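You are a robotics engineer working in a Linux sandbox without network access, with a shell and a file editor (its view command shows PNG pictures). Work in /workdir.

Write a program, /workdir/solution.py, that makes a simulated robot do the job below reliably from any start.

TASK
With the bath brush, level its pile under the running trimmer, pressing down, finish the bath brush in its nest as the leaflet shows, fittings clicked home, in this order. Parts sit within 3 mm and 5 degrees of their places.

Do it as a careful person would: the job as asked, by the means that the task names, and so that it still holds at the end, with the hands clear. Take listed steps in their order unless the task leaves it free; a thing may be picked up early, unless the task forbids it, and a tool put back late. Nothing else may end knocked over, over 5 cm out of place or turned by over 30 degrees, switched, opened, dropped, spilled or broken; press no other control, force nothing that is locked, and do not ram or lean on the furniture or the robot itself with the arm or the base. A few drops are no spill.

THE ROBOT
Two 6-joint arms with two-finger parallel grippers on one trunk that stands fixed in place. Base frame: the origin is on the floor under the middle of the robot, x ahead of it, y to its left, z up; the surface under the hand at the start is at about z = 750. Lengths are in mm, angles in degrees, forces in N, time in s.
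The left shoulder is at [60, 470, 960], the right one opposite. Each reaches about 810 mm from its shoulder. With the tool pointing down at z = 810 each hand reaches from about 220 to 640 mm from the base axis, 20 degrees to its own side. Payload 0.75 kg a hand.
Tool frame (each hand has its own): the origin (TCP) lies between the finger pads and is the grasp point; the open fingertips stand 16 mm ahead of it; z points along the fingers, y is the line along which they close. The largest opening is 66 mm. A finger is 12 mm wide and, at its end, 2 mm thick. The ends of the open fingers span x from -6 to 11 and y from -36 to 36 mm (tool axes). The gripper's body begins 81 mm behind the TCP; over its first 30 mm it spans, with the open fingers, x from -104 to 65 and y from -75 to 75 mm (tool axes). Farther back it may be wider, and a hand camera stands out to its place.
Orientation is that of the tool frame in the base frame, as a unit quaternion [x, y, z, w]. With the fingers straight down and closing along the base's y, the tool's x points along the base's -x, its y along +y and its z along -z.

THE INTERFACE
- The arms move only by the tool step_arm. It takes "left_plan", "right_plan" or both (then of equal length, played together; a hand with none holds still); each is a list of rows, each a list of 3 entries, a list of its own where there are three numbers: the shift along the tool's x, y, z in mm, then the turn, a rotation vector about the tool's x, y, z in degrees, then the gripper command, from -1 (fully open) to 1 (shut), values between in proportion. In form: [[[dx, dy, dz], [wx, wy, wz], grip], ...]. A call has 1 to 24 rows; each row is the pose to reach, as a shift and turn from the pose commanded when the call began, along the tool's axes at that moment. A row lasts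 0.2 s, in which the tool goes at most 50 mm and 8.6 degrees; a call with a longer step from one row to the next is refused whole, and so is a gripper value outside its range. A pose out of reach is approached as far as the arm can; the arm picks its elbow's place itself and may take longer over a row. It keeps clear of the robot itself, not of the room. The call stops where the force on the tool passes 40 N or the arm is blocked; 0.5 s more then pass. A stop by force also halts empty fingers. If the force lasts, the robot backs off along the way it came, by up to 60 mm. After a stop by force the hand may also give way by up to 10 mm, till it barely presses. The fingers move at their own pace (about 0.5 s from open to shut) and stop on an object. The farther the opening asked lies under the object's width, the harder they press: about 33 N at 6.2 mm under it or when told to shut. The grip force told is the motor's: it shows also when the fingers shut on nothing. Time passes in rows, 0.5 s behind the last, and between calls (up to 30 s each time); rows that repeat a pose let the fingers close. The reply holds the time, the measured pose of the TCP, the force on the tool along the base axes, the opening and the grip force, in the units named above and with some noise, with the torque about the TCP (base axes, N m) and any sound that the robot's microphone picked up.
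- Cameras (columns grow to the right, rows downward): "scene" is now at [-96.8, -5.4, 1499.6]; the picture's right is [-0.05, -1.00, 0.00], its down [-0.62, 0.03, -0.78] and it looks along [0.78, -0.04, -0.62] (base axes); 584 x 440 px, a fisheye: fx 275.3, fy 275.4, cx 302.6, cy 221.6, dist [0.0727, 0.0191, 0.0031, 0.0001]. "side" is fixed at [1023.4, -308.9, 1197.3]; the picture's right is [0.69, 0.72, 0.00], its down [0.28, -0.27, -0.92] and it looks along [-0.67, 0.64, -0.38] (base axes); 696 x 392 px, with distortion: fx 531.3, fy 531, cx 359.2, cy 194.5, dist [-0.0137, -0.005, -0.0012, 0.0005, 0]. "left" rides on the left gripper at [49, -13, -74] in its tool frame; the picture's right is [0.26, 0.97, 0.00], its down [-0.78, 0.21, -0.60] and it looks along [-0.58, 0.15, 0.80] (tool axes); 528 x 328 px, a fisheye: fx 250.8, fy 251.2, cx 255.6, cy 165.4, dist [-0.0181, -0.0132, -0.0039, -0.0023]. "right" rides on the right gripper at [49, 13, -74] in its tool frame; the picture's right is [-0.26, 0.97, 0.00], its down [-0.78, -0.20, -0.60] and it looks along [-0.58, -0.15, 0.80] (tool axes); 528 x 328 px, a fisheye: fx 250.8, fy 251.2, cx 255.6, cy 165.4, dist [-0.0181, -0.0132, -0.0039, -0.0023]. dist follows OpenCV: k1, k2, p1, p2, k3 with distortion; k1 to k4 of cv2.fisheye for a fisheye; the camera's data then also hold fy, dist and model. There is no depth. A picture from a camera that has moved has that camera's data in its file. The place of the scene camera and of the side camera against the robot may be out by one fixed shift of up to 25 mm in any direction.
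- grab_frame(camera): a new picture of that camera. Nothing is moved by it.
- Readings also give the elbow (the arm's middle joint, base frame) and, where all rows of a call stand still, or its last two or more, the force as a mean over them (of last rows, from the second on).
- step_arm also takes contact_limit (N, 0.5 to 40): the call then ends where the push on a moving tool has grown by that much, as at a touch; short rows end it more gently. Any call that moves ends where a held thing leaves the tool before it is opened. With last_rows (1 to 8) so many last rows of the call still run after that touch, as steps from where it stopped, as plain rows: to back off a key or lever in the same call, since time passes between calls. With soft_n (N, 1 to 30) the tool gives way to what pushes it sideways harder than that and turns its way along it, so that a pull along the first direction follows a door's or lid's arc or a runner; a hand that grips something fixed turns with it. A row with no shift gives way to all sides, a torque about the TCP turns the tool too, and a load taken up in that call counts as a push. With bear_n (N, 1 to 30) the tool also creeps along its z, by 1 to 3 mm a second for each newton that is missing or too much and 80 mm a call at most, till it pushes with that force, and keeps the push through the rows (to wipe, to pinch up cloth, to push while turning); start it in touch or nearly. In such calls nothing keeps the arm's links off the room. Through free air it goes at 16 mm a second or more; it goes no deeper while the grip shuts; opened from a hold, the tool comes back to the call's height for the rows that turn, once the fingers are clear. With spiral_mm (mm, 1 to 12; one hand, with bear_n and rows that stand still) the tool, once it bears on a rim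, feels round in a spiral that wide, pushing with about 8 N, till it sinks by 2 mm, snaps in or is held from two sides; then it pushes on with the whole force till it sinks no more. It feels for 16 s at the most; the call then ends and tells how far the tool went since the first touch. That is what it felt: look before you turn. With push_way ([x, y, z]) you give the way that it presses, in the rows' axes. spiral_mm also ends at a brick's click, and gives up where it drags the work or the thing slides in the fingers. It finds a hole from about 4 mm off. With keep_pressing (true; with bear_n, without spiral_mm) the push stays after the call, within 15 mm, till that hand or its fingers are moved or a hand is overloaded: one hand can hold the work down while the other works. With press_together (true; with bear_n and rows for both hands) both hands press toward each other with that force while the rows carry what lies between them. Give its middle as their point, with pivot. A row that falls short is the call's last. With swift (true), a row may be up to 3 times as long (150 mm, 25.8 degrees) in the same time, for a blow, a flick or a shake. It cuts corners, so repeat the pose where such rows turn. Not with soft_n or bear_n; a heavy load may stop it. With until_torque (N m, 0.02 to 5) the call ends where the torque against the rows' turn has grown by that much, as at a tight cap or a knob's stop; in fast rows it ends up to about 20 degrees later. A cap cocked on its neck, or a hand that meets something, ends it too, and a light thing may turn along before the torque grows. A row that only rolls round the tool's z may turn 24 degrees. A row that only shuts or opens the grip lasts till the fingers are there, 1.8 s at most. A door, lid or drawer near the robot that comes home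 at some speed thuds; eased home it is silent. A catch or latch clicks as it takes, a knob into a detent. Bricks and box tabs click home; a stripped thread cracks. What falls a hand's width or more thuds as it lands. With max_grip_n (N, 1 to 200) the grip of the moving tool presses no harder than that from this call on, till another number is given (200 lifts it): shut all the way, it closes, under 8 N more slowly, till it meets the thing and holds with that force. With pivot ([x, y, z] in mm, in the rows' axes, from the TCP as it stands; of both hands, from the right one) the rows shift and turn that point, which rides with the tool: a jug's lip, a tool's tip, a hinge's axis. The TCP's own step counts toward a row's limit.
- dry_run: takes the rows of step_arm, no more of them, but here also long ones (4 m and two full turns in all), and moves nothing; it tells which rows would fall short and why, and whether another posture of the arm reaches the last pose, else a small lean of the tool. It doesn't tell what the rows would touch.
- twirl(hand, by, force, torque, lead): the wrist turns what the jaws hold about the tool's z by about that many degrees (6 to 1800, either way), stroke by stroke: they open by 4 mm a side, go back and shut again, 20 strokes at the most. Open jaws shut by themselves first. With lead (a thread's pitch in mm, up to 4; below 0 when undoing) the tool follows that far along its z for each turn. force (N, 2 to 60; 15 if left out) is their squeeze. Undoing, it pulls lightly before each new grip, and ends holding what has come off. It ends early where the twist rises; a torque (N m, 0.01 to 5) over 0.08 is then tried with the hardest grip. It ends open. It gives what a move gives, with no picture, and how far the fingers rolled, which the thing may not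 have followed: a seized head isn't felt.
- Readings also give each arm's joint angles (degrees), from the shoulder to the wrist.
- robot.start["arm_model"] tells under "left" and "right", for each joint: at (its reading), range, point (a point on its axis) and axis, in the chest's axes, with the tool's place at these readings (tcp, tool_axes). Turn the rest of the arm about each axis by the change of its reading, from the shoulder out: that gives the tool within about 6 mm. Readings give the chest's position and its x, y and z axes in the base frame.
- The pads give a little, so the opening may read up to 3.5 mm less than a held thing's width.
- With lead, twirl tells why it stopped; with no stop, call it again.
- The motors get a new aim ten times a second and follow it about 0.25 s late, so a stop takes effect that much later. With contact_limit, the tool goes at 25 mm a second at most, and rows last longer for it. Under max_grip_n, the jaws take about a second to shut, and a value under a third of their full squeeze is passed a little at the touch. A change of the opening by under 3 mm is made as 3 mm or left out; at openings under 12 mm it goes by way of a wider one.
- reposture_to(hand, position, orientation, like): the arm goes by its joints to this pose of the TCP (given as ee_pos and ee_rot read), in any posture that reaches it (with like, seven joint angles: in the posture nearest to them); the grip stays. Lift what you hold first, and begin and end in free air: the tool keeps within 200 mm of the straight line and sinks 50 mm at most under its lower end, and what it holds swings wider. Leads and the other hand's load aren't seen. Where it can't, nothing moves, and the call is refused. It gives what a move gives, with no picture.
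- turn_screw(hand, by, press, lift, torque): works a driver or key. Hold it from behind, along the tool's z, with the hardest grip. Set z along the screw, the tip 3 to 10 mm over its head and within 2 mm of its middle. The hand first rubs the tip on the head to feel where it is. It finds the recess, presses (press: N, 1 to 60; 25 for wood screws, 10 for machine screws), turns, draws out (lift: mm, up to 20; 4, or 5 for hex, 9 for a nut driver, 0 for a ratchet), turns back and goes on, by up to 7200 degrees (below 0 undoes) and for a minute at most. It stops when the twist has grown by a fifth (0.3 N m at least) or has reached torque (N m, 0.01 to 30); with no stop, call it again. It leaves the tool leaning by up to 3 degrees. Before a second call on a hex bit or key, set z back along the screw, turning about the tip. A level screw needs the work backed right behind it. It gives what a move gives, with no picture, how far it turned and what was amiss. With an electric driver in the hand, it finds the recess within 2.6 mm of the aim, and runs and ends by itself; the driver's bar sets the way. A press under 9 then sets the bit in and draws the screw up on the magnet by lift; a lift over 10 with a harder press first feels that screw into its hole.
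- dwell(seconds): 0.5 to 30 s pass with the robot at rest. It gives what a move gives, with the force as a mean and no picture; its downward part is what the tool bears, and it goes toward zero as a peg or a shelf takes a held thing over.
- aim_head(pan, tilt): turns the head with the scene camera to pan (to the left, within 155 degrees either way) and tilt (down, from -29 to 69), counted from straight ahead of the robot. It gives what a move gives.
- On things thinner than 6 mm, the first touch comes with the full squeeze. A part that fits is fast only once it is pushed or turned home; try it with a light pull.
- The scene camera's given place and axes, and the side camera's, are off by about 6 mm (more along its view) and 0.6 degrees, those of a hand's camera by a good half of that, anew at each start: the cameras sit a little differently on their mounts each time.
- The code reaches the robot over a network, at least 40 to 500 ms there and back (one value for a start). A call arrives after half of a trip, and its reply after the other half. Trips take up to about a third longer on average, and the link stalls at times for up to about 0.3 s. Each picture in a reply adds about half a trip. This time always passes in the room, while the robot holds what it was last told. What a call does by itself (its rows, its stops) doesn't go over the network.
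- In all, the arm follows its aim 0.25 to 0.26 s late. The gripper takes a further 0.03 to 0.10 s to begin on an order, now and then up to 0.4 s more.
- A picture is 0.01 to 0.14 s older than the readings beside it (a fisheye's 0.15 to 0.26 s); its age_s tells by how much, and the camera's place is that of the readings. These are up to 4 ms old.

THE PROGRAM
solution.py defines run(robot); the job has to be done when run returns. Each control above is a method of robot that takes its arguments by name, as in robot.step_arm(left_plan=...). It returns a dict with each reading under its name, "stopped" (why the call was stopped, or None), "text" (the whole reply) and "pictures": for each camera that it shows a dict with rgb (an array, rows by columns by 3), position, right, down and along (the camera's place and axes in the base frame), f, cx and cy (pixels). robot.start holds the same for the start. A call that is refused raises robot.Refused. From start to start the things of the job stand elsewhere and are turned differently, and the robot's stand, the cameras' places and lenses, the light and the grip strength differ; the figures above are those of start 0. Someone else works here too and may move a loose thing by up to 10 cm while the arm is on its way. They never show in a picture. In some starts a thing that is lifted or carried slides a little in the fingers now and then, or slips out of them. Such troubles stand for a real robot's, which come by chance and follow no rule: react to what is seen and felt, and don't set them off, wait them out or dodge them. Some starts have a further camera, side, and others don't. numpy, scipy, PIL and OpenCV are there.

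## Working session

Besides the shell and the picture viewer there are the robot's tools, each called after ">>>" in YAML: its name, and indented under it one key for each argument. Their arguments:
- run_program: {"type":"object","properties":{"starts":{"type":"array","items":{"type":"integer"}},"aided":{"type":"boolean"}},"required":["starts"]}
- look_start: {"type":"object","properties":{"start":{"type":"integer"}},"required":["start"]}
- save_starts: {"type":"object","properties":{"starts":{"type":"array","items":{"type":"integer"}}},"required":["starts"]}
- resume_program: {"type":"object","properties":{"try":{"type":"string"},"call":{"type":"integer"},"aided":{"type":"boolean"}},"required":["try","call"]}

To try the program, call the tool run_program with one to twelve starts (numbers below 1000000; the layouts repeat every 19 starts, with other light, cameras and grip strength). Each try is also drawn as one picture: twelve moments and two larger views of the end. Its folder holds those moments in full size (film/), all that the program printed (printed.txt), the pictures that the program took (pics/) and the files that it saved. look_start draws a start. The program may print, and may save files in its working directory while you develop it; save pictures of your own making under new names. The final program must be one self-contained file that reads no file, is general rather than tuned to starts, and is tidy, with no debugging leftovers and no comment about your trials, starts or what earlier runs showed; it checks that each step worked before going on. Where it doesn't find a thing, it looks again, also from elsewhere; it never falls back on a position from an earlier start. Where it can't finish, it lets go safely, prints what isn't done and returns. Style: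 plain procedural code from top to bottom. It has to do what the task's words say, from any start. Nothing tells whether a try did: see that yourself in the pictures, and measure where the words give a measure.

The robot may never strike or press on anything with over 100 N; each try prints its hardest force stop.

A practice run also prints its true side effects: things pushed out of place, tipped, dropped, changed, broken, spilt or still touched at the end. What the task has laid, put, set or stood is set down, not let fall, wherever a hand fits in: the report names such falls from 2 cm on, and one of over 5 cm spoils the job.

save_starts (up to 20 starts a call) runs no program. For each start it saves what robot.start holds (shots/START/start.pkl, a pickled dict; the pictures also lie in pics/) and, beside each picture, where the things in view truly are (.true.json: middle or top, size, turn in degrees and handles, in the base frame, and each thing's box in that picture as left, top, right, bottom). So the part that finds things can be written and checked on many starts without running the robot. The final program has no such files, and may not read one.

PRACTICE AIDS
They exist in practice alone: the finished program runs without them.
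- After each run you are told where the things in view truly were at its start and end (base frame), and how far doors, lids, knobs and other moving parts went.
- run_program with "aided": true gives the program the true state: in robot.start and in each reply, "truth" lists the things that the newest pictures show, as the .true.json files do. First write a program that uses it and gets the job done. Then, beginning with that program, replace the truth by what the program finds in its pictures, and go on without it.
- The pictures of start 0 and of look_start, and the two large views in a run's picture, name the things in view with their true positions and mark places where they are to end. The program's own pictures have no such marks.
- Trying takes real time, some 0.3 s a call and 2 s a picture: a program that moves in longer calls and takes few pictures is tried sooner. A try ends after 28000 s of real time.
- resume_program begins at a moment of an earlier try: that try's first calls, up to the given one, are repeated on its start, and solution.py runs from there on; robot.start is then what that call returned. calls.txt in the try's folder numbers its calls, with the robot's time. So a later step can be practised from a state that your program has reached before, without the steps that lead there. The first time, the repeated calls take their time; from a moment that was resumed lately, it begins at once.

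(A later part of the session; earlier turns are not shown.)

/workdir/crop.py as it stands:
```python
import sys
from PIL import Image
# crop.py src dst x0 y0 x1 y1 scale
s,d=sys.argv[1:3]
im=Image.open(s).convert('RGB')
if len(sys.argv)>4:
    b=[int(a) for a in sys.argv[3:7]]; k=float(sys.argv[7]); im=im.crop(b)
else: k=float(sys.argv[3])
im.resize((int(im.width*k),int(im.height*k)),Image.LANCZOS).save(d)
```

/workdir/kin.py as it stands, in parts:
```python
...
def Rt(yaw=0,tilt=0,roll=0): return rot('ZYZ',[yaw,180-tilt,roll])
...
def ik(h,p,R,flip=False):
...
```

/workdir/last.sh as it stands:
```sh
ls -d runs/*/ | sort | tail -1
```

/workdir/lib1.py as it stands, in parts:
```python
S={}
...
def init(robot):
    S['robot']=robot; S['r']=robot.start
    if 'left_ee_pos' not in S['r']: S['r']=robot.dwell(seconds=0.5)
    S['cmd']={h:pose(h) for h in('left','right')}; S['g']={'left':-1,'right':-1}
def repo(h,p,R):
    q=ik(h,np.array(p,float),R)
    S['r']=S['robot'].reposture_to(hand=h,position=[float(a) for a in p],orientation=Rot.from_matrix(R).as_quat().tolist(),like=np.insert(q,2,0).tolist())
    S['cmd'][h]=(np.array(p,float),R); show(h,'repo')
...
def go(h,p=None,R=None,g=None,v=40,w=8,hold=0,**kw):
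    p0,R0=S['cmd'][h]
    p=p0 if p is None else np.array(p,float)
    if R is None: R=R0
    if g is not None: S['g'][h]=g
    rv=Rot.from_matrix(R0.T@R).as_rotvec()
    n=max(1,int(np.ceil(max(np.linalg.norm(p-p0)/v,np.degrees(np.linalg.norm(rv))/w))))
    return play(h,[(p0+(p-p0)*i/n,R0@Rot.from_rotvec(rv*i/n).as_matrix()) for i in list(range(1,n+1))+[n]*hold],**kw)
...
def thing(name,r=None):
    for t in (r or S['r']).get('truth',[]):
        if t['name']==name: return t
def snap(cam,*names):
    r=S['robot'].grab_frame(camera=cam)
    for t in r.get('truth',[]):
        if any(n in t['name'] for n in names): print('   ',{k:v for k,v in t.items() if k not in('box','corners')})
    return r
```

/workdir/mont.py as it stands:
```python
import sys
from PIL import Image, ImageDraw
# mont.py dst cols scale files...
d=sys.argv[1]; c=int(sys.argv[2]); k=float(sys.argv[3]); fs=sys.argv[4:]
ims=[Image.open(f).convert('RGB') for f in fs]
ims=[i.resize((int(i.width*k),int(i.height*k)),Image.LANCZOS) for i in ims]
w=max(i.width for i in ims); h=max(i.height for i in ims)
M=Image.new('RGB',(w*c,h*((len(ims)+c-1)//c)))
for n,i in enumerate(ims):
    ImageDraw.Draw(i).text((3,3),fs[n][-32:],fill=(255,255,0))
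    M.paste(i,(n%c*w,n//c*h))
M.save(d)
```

View /workdir/v/a.png

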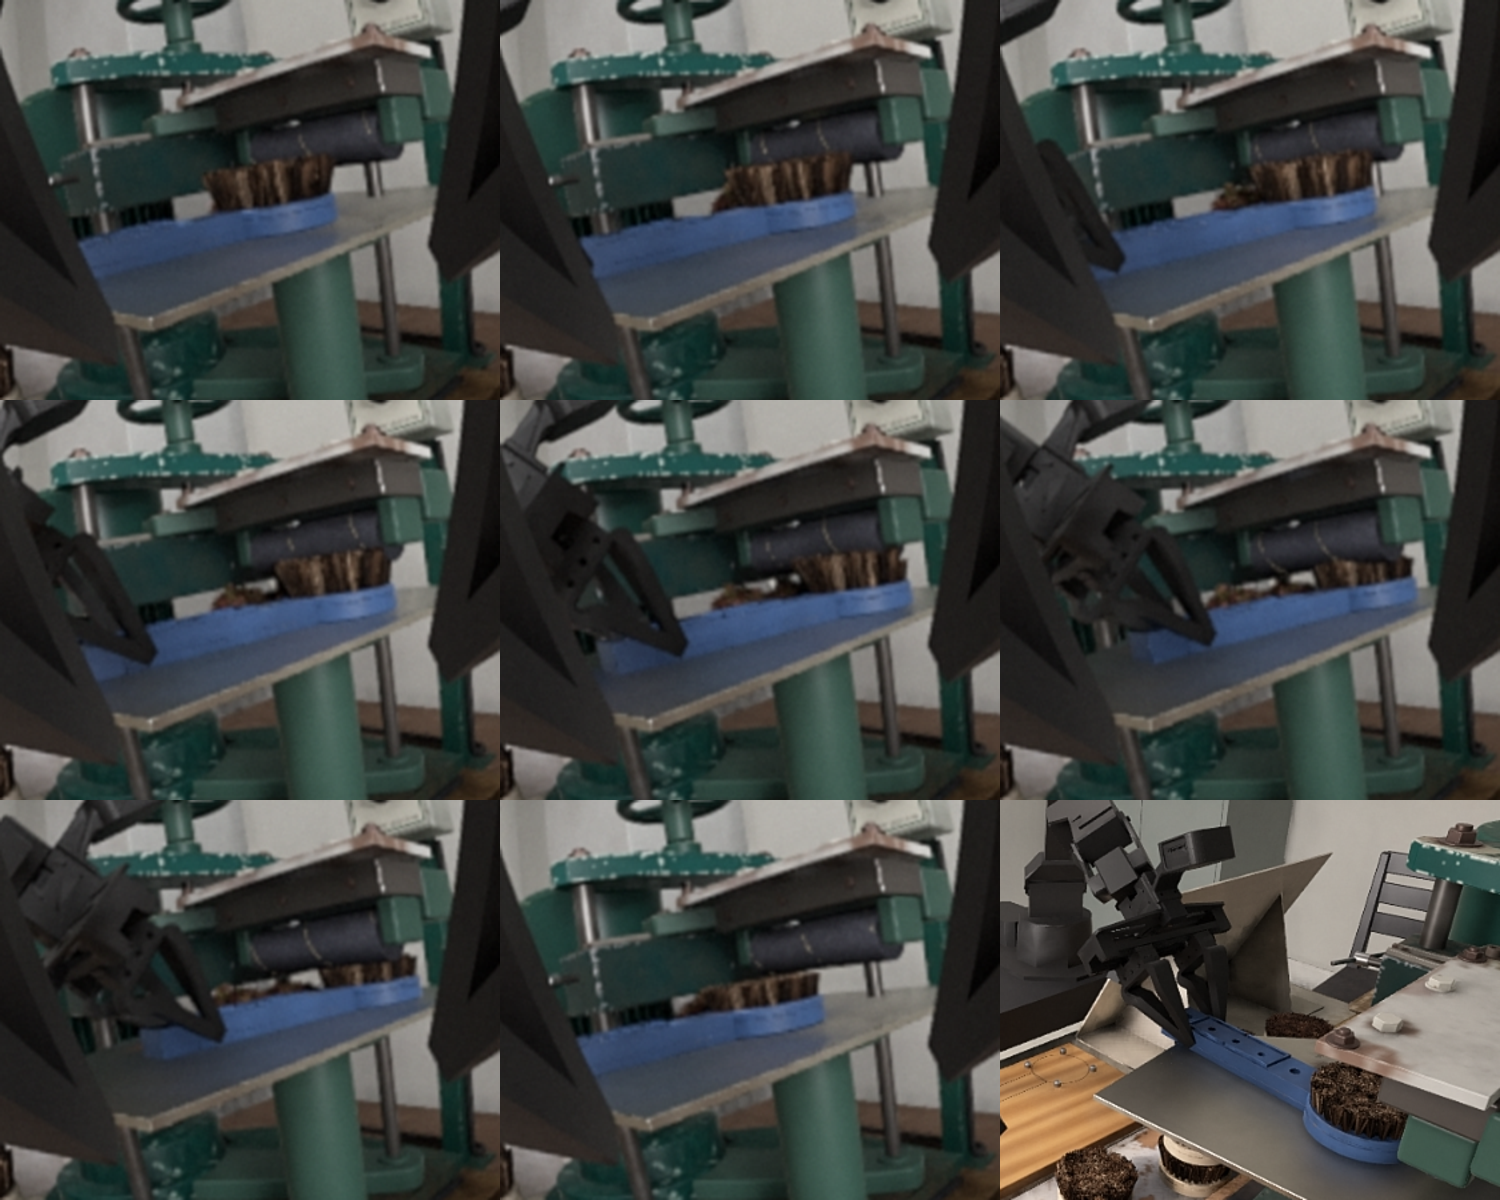

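```bash
cd /workdir && sed -n 20,27p runs/007_start9/calls.txt; cat kin.py lib1.py > solution.py; cat >> solution.py <<'E'
def run(robot):
    init(robot); h='left'; T=42
    S['cmd'][h]=(np.array([600,170,1010.]),Rt(-8,T+5)); S['g'][h]=1
    repo('right',[625,15,1062],Rt(68,70))
    for x in (600,640,655,670,685,700,712,712):
        go(h,[x,180,1005],v=5,hold=2); S['r']=robot.dwell(seconds=0.5); print('   ',thing('bath brush')['centre'])
        go(h,[500,175,1008],v=10,hold=2); snap('right','bath')
    print(' '*3000)
E
```

```text
20 26.1 s grab_frame
21 27.6 s reposture_to
22 29.0 s step_arm
23 30.6 s step_arm
24 33.5 s step_arm
25 33.7 s grab_frame
26 34.0 s grab_frame
27 36.3 s step_arm
```

>>> resume_program:
  try: "007_start9"
  call: 25
  aided: true

```text
start 9: the program crashed; ended at 34 s after 0 calls; force stops 0; side effects: bath brush is still touched; picture: runs/008_start9/film.png
truly, at the start (base frame, mm): bath brush middle [371.0, 226.0, 789.0], turned -91.0 degrees; work board middle [318.0, 139.0, 762.0], turned -91.0 degrees; wooden grip middle [261.0, -5.0, 771.0], turned -91.0 degrees; brass rivet middle [332.0, 44.0, 780.0], turned -91.0 degrees; brass rivet middle [331.0, -6.0, 780.0], turned -91.0 degrees; brass rivet middle [330.0, -56.0, 780.0], turned -91.0 degrees; red thumb pad middle [387.0, 43.0, 776.0], turned -91.0 degrees; steel eyelet middle [386.0, -7.0, 777.0], turned -91.0 degrees; white hanging loop middle [385.0, -57.0, 784.0], turned -91.0 degrees; rough brush middle [546.0, 281.0, 911.0], turned 60.0 degrees; rough brush middle [544.0, 280.0, 865.0], turned 10.0 degrees; rough brush middle [542.0, 279.0, 819.0], turned -40.0 degrees; fibre wad middle [483.0, -12.0, 754.0]; matted fibre clump middle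 [531.0, -39.0, 757.0], turned -90.0 degrees; fibre wad middle [493.0, 37.0, 754.0]; fibre wad middle [543.0, -86.0, 756.0]
truly, at the end (base frame, mm): bath brush middle [686.0, 153.0, 1013.0], turned 174.0 degrees; work board middle [319.0, 139.0, 762.0], turned -91.0 degrees; wooden grip middle [261.0, -6.0, 771.0], turned -91.0 degrees; brass rivet middle [332.0, 43.0, 780.0], turned -91.0 degrees; brass rivet middle [331.0, -7.0, 780.0], turned -91.0 degrees; brass rivet middle [331.0, -57.0, 780.0], turned -91.0 degrees; red thumb pad middle [387.0, 43.0, 776.0], turned -91.0 degrees; steel eyelet middle [386.0, -7.0, 777.0], turned -91.0 degrees; white hanging loop middle [386.0, -58.0, 784.0], turned -91.0 degrees; rough brush middle [546.0, 281.0, 911.0], turned 60.0 degrees; clamp screw middle [672.0, 313.0, 1052.0], turned to 180.0 degrees (shut 0.0, open 180.0); rough brush middle [544.0, 280.0, 865.0], turned 10.0 degrees; rough brush middle [542.0, 279.0, 819.0], turned -40.0 degrees; dark fibre wad middle [814.0, 247.0, 1001.0]; fibre wad middle [613.0, 131.0, 779.0]; dark fibre wad middle [830.0, 192.0, 1000.0]
truly, parts that move: clamp screw turns from 0 (shut) to 180 (open) degrees: 180 at the start, 180 to 180 on the way, 180 at the end; sanding drum turns from 0 (shut) to 360 (open) degrees: 109246 at the start, 109246 to 109246 on the way, 109246 at the end
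Traceback (most recent call last):
  File "solution.py", line 74, in run
    repo('right',[625,15,1062],Rt(68,70))
    ~~~~^^^^^^^^^^^^^^^^^^^^^^^^^^^^^^^^^
  File "solution.py", line 38, in repo
    S['r']=S['robot'].reposture_to(hand=h,position=[float(a) for a in p],orientation=Rot.from_matrix(R).as_quat().tolist(),like=np.insert(q,2,0).tolist())
                                                                                                                                ~~~~~~~~~^^^^^^^
IndexError: index 2 is out of bounds for axis 0 with size 1
```

```bash
cd /workdir && R=$(sh last.sh); cut -c1-300 $R/printed.txt | sed "s/'//g; s/size: .238.0, 84.0, 46.0., //; s/dq.*F/F/"; python3 - <<E
from PIL import Image
import glob
fs=sorted(glob.glob('$R/pics/*right.png'))[-8:]
M=Image.new('RGB',(1600,1200))
for i,f in enumerate(fs): M.paste(Image.open(f).crop((150,60,350,135)).rotate(180).resize((800,300),Image.LANCZOS),(i%2*800,i//2*300))
M.save('v/a.png')
E
```

```text
Traceback (most recent call last):
  File "solution.py", line 74, in run
    repo(right,[625,15,1062],Rt(68,70))
    ~~~~^^^^^^^^^^^^^^^^^^^^^^^^^^^^^^^^^
  File "solution.py", line 38, in repo
    S[r]=S[robot].reposture_to(hand=h,position=[float(a) for a in p],orientation=Rot.from_matrix(R).as_quat().tolist(),like=np.insert(q,2,0).tolist())
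                                                                                                                                ~~~~~~~~~^^^^^^^
IndexError: index 2 is out of bounds for axis 0 with size 1
```

View /workdir/v/a.png

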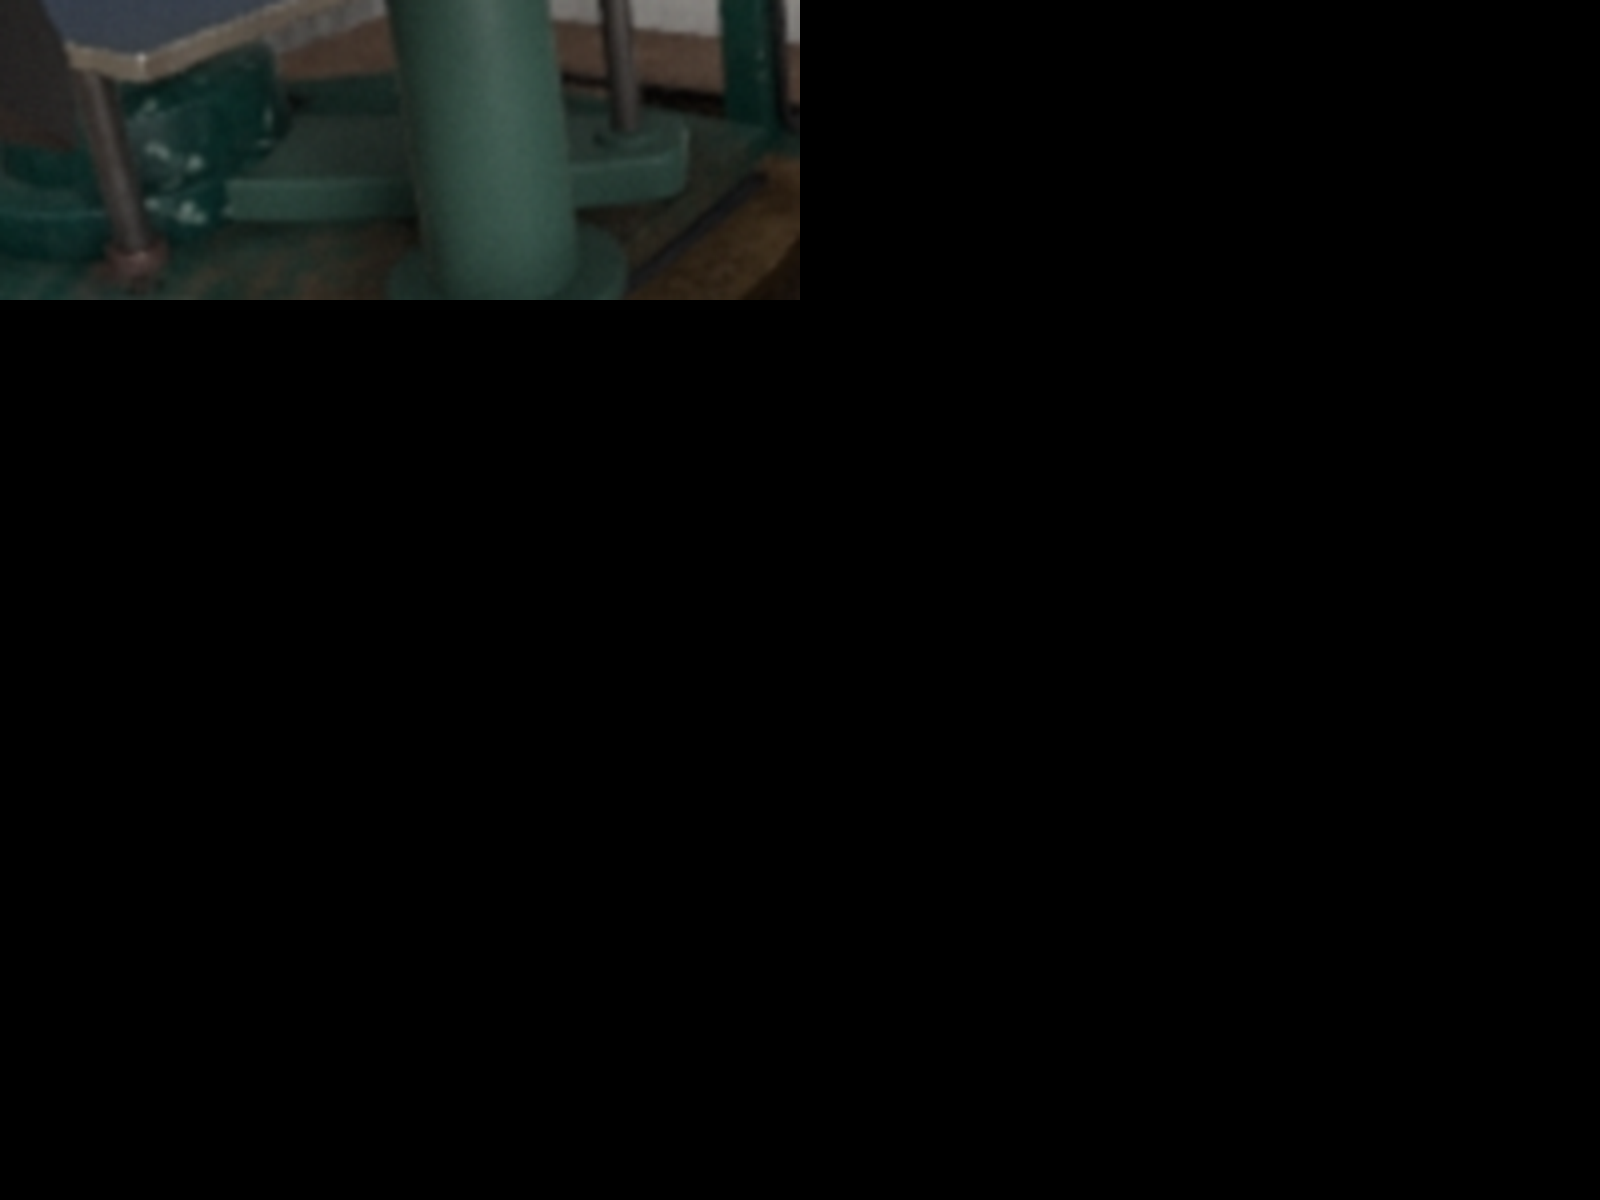

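```bash
cd /workdir && python3 -c "
from kin import *
print(ik('right',np.array([605,5,1062.]),Rt(55,70)))"; sed -i "s/\[625,15,1062\],Rt(68,70)/[605,5,1062],Rt(55,70)/" solution.py
```

```text
[ 36.3   41.4   51.53  45.5   24.99 -49.29]
```

>>> resume_program:
  try: "007_start9"
  call: 25
  aided: true

```text
start 9: the program ran to its end; ended at 144 s after 39 calls; force stops 1, the hardest at 45 N; side effects: bath brush is still touched; picture: runs/009_start9/film.png
truly, at the start (base frame, mm): bath brush middle [371.0, 226.0, 789.0], turned -91.0 degrees; work board middle [318.0, 139.0, 762.0], turned -91.0 degrees; wooden grip middle [261.0, -5.0, 771.0], turned -91.0 degrees; brass rivet middle [332.0, 44.0, 780.0], turned -91.0 degrees; brass rivet middle [331.0, -6.0, 780.0], turned -91.0 degrees; brass rivet middle [330.0, -56.0, 780.0], turned -91.0 degrees; red thumb pad middle [387.0, 43.0, 776.0], turned -91.0 degrees; steel eyelet middle [386.0, -7.0, 777.0], turned -91.0 degrees; white hanging loop middle [385.0, -57.0, 784.0], turned -91.0 degrees; rough brush middle [546.0, 281.0, 911.0], turned 60.0 degrees; rough brush middle [544.0, 280.0, 865.0], turned 10.0 degrees; rough brush middle [542.0, 279.0, 819.0], turned -40.0 degrees; fibre wad middle [483.0, -12.0, 754.0]; matted fibre clump middle [531.0, -39.0, 757.0], turned -90.0 degrees; fibre wad middle [493.0, 37.0, 754.0]; fibre wad middle [543.0, -86.0, 756.0]
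truly, at the end (base frame, mm): bath brush middle [589.0, 166.0, 1013.0], turned 174.0 degrees; work board middle [319.0, 139.0, 762.0], turned -91.0 degrees; wooden grip middle [261.0, -6.0, 771.0], turned -91.0 degrees; brass rivet middle [332.0, 43.0, 780.0], turned -91.0 degrees; brass rivet middle [331.0, -7.0, 780.0], turned -91.0 degrees; brass rivet middle [331.0, -57.0, 780.0], turned -91.0 degrees; red thumb pad middle [387.0, 43.0, 776.0], turned -91.0 degrees; steel eyelet middle [386.0, -7.0, 777.0], turned -91.0 degrees; white hanging loop middle [386.0, -58.0, 784.0], turned -91.0 degrees; rough brush middle [546.0, 281.0, 911.0], turned 60.0 degrees; rough brush middle [544.0, 280.0, 865.0], turned 10.0 degrees; rough brush middle [542.0, 279.0, 819.0], turned -40.0 degrees; clamp screw middle [672.0, 313.0, 1052.0], turned to 180.0 degrees (shut 0.0, open 180.0); rough brush middle [499.0, 155.0, 773.0], turned -1.0 degrees; fibre wad middle [613.0, 131.0, 779.0]; rough brush middle [539.0, 278.0, 773.0], turned -90.0 degrees
truly, parts that move: clamp screw turns from 0 (shut) to 180 (open) degrees: 180 at the start, 180 to 180 on the way, 180 at the end; sanding drum turns from 0 (shut) to 360 (open) degrees: 156134 at the start, 156134 to 419424 on the way, 419424 at the end; trimmer head slides from -6 (shut) to 10 (open) mm: -0 at the start, -0 to -0 on the way, -0 at the end
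```

```bash
cd /workdir && R=$(sh last.sh); cut -c1-300 $R/printed.txt | sed "s/'//g; s/size: .238.0, 84.0, 46.0., //; s/dq.*F/F/" | grep -v name; python3 - <<E
from PIL import Image
import glob
fs=sorted(glob.glob('$R/pics/*right.png'))[-8:]
M=Image.new('RGB',(1280,1200))
for i,f in enumerate(fs): M.paste(Image.open(f).crop((190,60,350,135)).rotate(180).resize((640,300),Image.LANCZOS),(i%2*640,i//2*300))
M.save('v/a.png')
E
```

```text
repo r t 35.1 p [ 604.6    4.5 1048. ] e [ -0.4  -0.5 -14. ] F [-3.0, -2.6, 1.9] w 65.9 q [ 36.  42.  52.  45.  26. -49.] 
 l t 36.7 p [ 597.6  167.9 1008.3] e [ -2.4 -12.1   3.3] F [5.9, -7.3, 9.6] w 33.8 q [ 35.  26.  75. -32.  38.  44.] 
    [686.0, 154.0, 1014.0]
 l t 41.2 p [ 503.6  176.3 1000.9] e [ 3.6  1.3 -7.1] F [7.0, -4.7, 3.9] w 33.8 q [ 43.  13.  97. -43.  38.  61.] 
 l t 46.9 p [ 611.4  173.4 1008.1] e [-4.5 -5.7  2.6] F [-8.9, 3.8, 5.9] w 33.8 q [ 34.  28.  72. -30.  40.  41.] 
 l t 49.0 p [ 629.8  165.7 1007.9] e [-10.2 -14.3   2.9] F [-12.6, 4.3, 6.3] w 33.8 q [ 33.  33.  64. -27.  42.  37.] 
    [718.0, 152.0, 1013.0]
 l t 54.2 p [ 503.8  176.8 1000.9] e [ 3.8  1.8 -7.1] F [6.9, -4.2, 4.2] w 33.8 q [ 42.  13.  97. -43.  38.  61.] 
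 l t 60.0 p [ 608.4  167.5 1007.9] e [ -7.9 -11.2   2.1] F [-11.5, 5.0, 7.2] w 33.8 q [ 35.  28.  71. -29.  40.  41.] 
 l t 62.6 p [ 645.1  163.1 1008. ] e [ -9.9 -16.9   3. ] F [-12.0, 3.1, 6.7] w 33.8 q [ 33.  36.  59. -24.  43.  34.] 
    [733.0, 149.0, 1014.0]
 l t 68.1 p [ 504.   176.7 1001. ] e [ 4.   1.7 -7. ] F [7.0, -5.0, 3.6] w 33.8 q [ 42.  13.  97. -43.  38.  61.] 
 l t 73.3 p [ 581.5  171.4 1008. ] e [-35.1  -7.    2.1] F [3.0, -2.9, 2.9] w 33.8 q [ 36.  24.  77. -31.  41.  45.] stops so far: 1, the hardest at 45 N | stopped in row 22 (left hand): the force on the tool passed its limit at 45 N (the readings are from af
    [670.0, 160.0, 1014.0]
 l t 77.4 p [ 504.3  177.8 1006.9] e [ 4.3  2.8 -1.1] F [7.4, -5.4, 2.0] w 33.8 q [ 42.  13.  96. -41.  39.  59.] stops so far: 1, the hardest at 45 N
 l t 83.1 p [ 611.9  175.3 1008.5] e [-4.9 -2.9  2.4] F [-11.0, 5.8, -1.7] w 33.8 q [ 34.  29.  70. -28.  42.  39.] stops so far: 1, the hardest at 45 N
 l t 87.0 p [ 677.8  167.4 1008.5] e [ -7.2 -12.6   3.5] F [-14.4, 7.4, -1.8] w 33.8 q [ 30.  45.  42. -19.  52.  27.] stops so far: 1, the hardest at 45 N
    [766.0, 156.0, 1013.0]
 l t 93.0 p [ 504.1  177.  1007. ] e [ 4.1  2.  -1. ] F [8.3, -5.4, 1.2] w 33.8 q [ 42.  12.  96. -41.  39.  59.] stops so far: 1, the hardest at 45 N
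 l t 98.8 p [ 612.8  174.7 1009.1] e [-4.3 -3.2  2.9] F [-10.6, 6.6, -1.7] w 33.8 q [ 34.  29.  69. -28.  42.  39.] stops so far: 1, the hardest at 45 N
 l t 103.3 p [ 696.4  173.4 1008.5] e [-3.6 -6.6  3.5] F [-15.9, 8.5, -2.1] w 33.8 q [ 29.  51.  31. -18.  56.  24.] stops so far: 1, the hardest at 45 N
    [784.0, 163.0, 1013.0]
 l t 109.7 p [ 504.6  176.9 1006.9] e [ 4.6  1.9 -1.1] F [7.4, -5.1, 2.2] w 33.8 q [ 42.  13.  96. -41.  39.  59.] stops so far: 1, the hardest at 45 N
 l t 115.4 p [ 614.2  174.  1008.5] e [-4.1 -3.8  2.2] F [-9.0, 5.8, -1.9] w 33.8 q [ 34.  30.  69. -28.  42.  39.] stops so far: 1, the hardest at 45 N
 l t 120.3 p [ 704.4  170.5 1009.3] e [-7.6 -9.5  4.3] F [-9.0, 3.1, 3.1] w 33.8 q [ 29.  59.  15. -16.  64.  21.] stops so far: 1, the hardest at 45 N
    [790.0, 161.0, 1013.0]
 l t 127.0 p [ 504.8  177.  1007.4] e [ 4.8  2.  -0.6] F [7.7, -5.0, 1.5] w 33.8 q [ 42.  13.  96. -41.  39.  58.] stops so far: 1, the hardest at 45 N
 l t 132.7 p [ 614.   175.6 1009. ] e [-4.3 -2.2  2.7] F [-9.5, 6.3, -1.9] w 33.8 q [ 34.  29.  69. -27.  42.  39.] stops so far: 1, the hardest at 45 N
 l t 137.2 p [ 704.3  170.4 1009.3] e [-7.7 -9.6  4.3] F [-9.3, 3.1, 2.1] w 33.8 q [ 29.  58.  15. -16.  63.  21.] left hand out of reach, approached as far as the arm can: row 19 (row 19: the arm is stretched; short by 3.0 mm and 0.0 degrees) | stops so far: 1, the hardest at 45 N
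    [790.0, 161.0, 1013.0]
 l t 143.8 p [ 500.1  177.3 1007.4] e [ 0.1  2.3 -0.6] F [8.3, -5.8, 2.7] w 33.8 q [ 43.  12.  96. -41.  39.  59.] stops so far: 1, the hardest at 45 N
                                                                                                                                                                                                                                                                                                            
```

View /workdir/v/a.png

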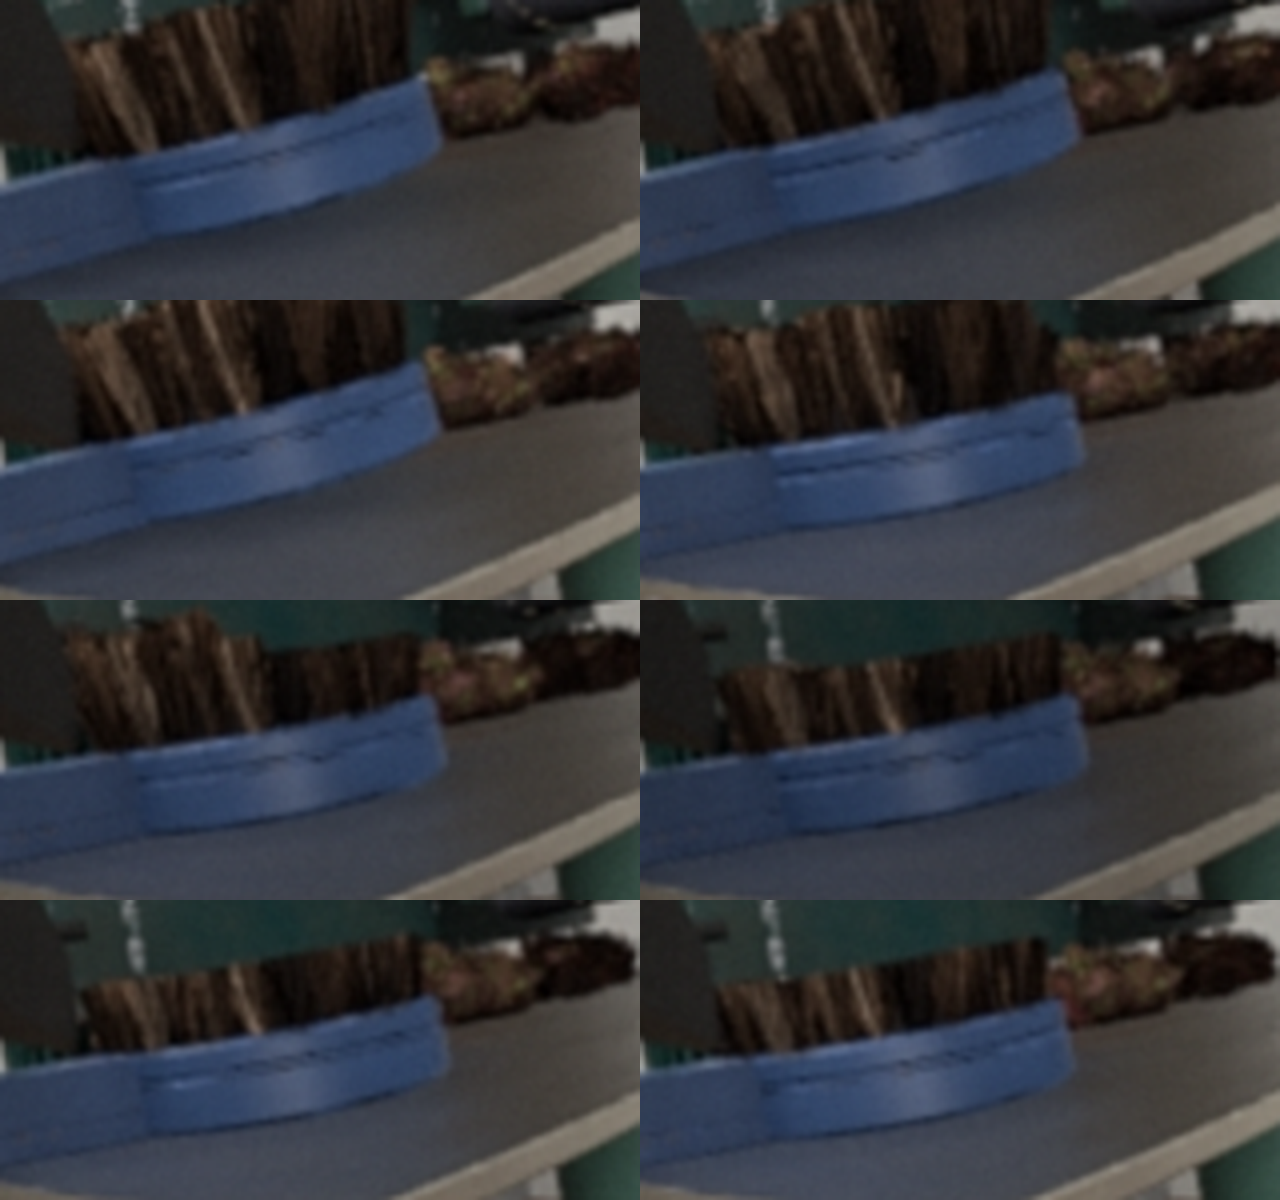

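```bash
cd /workdir
cat > vis.py <<'E'
import numpy as np, cv2
from scipy.spatial import ConvexHull
from scipy.spatial.transform import Rotation as Rot

def frame(p=(0,0,0),R=None):
    T=np.eye(4); T[:3,3]=p
    if R is not None: T[:3,:3]=R
    return T
def flat(x,y,z=0.,yaw=0.): return frame((x,y,z),Rot.from_euler('z',yaw,degrees=True).as_matrix())
def nudge(d): return frame(d[:3],Rot.from_rotvec(d[3:6],degrees=True).as_matrix())
def gap(T): return np.r_[T[:3,3],Rot.from_matrix(T[:3,:3]).as_rotvec(degrees=True)]
def put(T,P): return np.asarray(P,float)@T[:3,:3].T+T[:3,3]
inv=np.linalg.inv
def cam_frame(c): return frame(c['position'],Rot.from_matrix(np.array([c['right'],c['down'],c['along']],float).T).as_matrix())
def project(c,X):
    k=c['dist']
    if c['model']!='fisheye':
        a,b=X[...,0]/X[...,2],X[...,1]/X[...,2]; r2=np.minimum(a*a+b*b,2); s=1+k[0]*r2+k[1]*r2**2+k[4]*r2**3
        return np.stack([c['f']*(a*s+2*k[2]*a*b+k[3]*(r2+2*a*a))+c['cx'],c['fy']*(b*s+k[2]*(r2+2*b*b)+2*k[3]*a*b)+c['cy']],-1)
    r=np.hypot(X[...,0],X[...,1])+1e-9; t=np.minimum(np.arctan2(r,X[...,2]),1.35); t2=t*t
    d=t*(1+t2*(k[0]+t2*(k[1]+t2*(k[2]+t2*k[3]))))/r
    return np.stack([c['f']*X[...,0]*d+c['cx'],c['fy']*X[...,1]*d+c['cy']],-1)
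def rays(c,uv):
    uv=np.asarray(uv,float); k=c['dist']; x=(uv[...,0]-c['cx'])/c['f']; y=(uv[...,1]-c['cy'])/c['fy']
    d=np.hypot(x,y)+1e-9; t=d
    for _ in range(12):
        t2=np.minimum(t*t,1.8); t=d/(1+t2*(k[0]+t2*(k[1]+t2*(k[2]+t2*k[3]))))
    return np.stack([x/d*np.sin(t),y/d*np.sin(t),np.cos(t)],-1)

def ring(r,z,x=0.,y=0.,n=32):
    a=np.arange(n)*2*np.pi/n; return np.c_[x+r*np.cos(a),y+r*np.sin(a),np.full(n,float(z))]
def rect(x0,x1,y0,y1,z): return np.array([[x0,y0,z],[x1,y0,z],[x1,y1,z],[x0,y1,z]],float)
def solid(tone,*pts):
    v=np.vstack(pts); h=ConvexHull(v); e=[]; faces=[]
    for f,(s,nb) in enumerate(zip(h.simplices,h.neighbors)):
        for k,g in enumerate(nb):
            if g>f and h.equations[f,:3]@h.equations[g,:3]<0.99999: e.append(np.delete(s,k)); faces.append(h.equations[[f,g]])
    return dict(tone=tone,v=v,e=np.array(e),faces=np.array(faces),planes=np.unique(h.equations.round(5),axis=0))
def box(tone,x0,x1,y0,y1,z0,z1): return solid(tone,rect(x0,x1,y0,y1,z0),rect(x0,x1,y0,y1,z1))
def post(tone,r,z0,z1,x=0.,y=0.): return solid(tone,ring(r,z0,x,y),ring(r,z1,x,y))
def mark(tone,v,closed=True):
    i=np.arange(len(v)-(not closed)); return dict(tone=tone,v=np.asarray(v,float),e=np.c_[i,(i+1)%len(v)])
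TONES={'any':(0,0,0),'line':(0,0,0),'dark':(-.5,-.5,-.5),'light':(.3,.5,.7),'blue':(-1.,0,1.),'wood':(1.,0,-1.),'red':(1.,-1.,0),'brass':(0,1.,-1.),'green':(-1.5,1.5,0),'grey':(-1.,0,1.3)}
def hidden(part,eye,P):
    n,d=part['planes'][:,:3],part['planes'][:,3]+0.15
    a=n@eye+d; b=(P-eye)@n.T
    with np.errstate(divide='ignore',invalid='ignore'): t=-a/b
    return np.where(b<0,t,0).max(1)<np.where(b>0,t,1).min(1)
def outline(c,models,poses,step=4.0):
    """poses: name -> object in camera frame"""
    out={k:[] for k in('P','name','part','ijt','uv','n','tone','X')}
    for name,T in poses.items():
        eye=inv(T)[:3,3]
        for k,part in enumerate(models[name]):
            if part['tone'] is None: continue
            e=part['e']; v=part['v']
            if 'faces' in part:
                s=part['faces']@np.r_[eye,1]>0; e=e[s[:,0]!=s[:,1]]
            if not len(e): continue
            t=np.linspace(0,1,17); fine=v[e[:,0],None]*(1-t)[:,None]+v[e[:,1],None]*t[:,None]-eye
            fine/=np.linalg.norm(fine,axis=2,keepdims=True)
            arc=np.r_[0,np.cumsum(np.linalg.norm(np.diff(fine,axis=1),axis=2))]*c['f']
            at=np.interp(np.arange(step/2,arc[-1],step),arc,np.arange(len(arc))/16)
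            i=at.astype(int); t=(at-i)[:,None]; a,b=v[e[i,0]],v[e[i,1]]; P=a*(1-t)+b*t
            X=put(T,P); uv=project(c,X); d=project(c,put(T,P+(b-a)*1e-3))-uv
            n=np.c_[d[:,1],-d[:,0]]/(np.linalg.norm(d,axis=1)[:,None]+1e-12)
            n*=-np.sign(((project(c,put(T,P+(v.mean(0)-P)*1e-3))-uv)*n).sum(1)+1e-15)[:,None]
            for key,val in zip(out,(P,[name]*len(P),[k]*len(P),np.c_[e[i],t],uv,n,[part['tone']]*len(P),X)):
                if len(P): out[key].append(val)
    out={k:np.concatenate(v) for k,v in out.items()}
    X,uv=out['X'],out['uv']; H,W=c['rgb'].shape[:2]
    ok=(X[:,2]>0.58*np.linalg.norm(X,axis=1))&(uv>4).all(1)&(uv<(W-5,H-5)).all(1)
    for name,T in poses.items():
        Ti=inv(T); Q=put(Ti,X)
        for part in models[name]:
            if 'planes' in part and ok.any(): ok[ok]=~hidden(part,Ti[:3,3],Q[ok])
    return {k:v[ok] for k,v in out.items()}
def edges(c,o,reach):
    """offset along the normal to the best edge, and its strength"""
    if 'img' not in c: c['img']=cv2.GaussianBlur(c['rgb'].astype(np.float32),(0,0),0.7)
    s=np.arange(-reach-2,reach+2.01,0.5); n=o['n']; tang=n[:,::-1]*(1,-1); prof=0
    for k in(-1.5,0,1.5):
        m=((o['uv']+k*tang)[:,None]+s[:,None]*n[:,None]).astype(np.float32)
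        prof=prof+cv2.remap(c['img'],m[...,0],m[...,1],cv2.INTER_LINEAR,borderMode=cv2.BORDER_REPLICATE)/3
    fall=prof[:,2:-6]-prof[:,6:-2]; s=s[4:-4]
    sig=(fall*np.array([TONES[t] for t in o['tone']])[:,None]).sum(2)
    m=o['tone']=='any'; sig[m]=np.linalg.norm(fall[m],axis=2)
    m=o['tone']=='line'; L=prof[m].sum(2); sig[m]=np.minimum(L[:,:-8],L[:,8:])-L[:,4:-4]
    sig/=prof.mean((1,2))[:,None]+30
    peak=(sig[:,1:-1]>=sig[:,:-2])&(sig[:,1:-1]>sig[:,2:])
    score=np.sqrt(np.maximum(sig[:,1:-1],0))*peak*np.exp(-0.5*(s[1:-1]/reach)**2)
    j=score.argmax(1)+1; r=np.arange(len(j)); a,b,d=sig[r,j-1],sig[r,j],sig[r,j+1]
    off=s[j]+0.25*np.clip((a-d)/np.minimum(a-2*b+d,-1e-9),-1,1)
    return off,np.clip((b-0.04)/0.10,0,1)*(score.max(1)>0)
def draw(c,o,k=2,off=None,w=None):
    im=cv2.resize(np.ascontiguousarray(c['rgb']),None,fx=k,fy=k,interpolation=cv2.INTER_CUBIC)
    for i,p in enumerate(o['uv']):
        col=(0,255,0) if off is None or (abs(off[i])<1 and w[i]>0.3) else (255,0,255)
        cv2.circle(im,tuple(np.round(((p+.5)*k-.5)*8).astype(int)),7,col,-1,cv2.LINE_AA,3)
    return im
E
python3 crop.py runs/004_start9/pics/040_left.png v/c1.png 60 60 460 328 2;python3 crop.py runs/004_start9/pics/047_left.png v/c2.png 60 60 460 328 2; python3 crop.py shots/0/pics/000_side.png v/c3.png 40 20 240 190 4; python3 crop.py $(ls runs/007_start9/pics/*side.png | tail -1) v/c4.png 320 0 520 170 4; python3 mont.py v/a.png 2 1 v/c[1-4].png; python3 -c "
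from PIL import Image; import numpy as np
a=np.array(Image.open('v/a.png'))/255.; Image.fromarray((a**0.6*255).astype('uint8')).save('v/a.png')"
```

```text
(no output)
```

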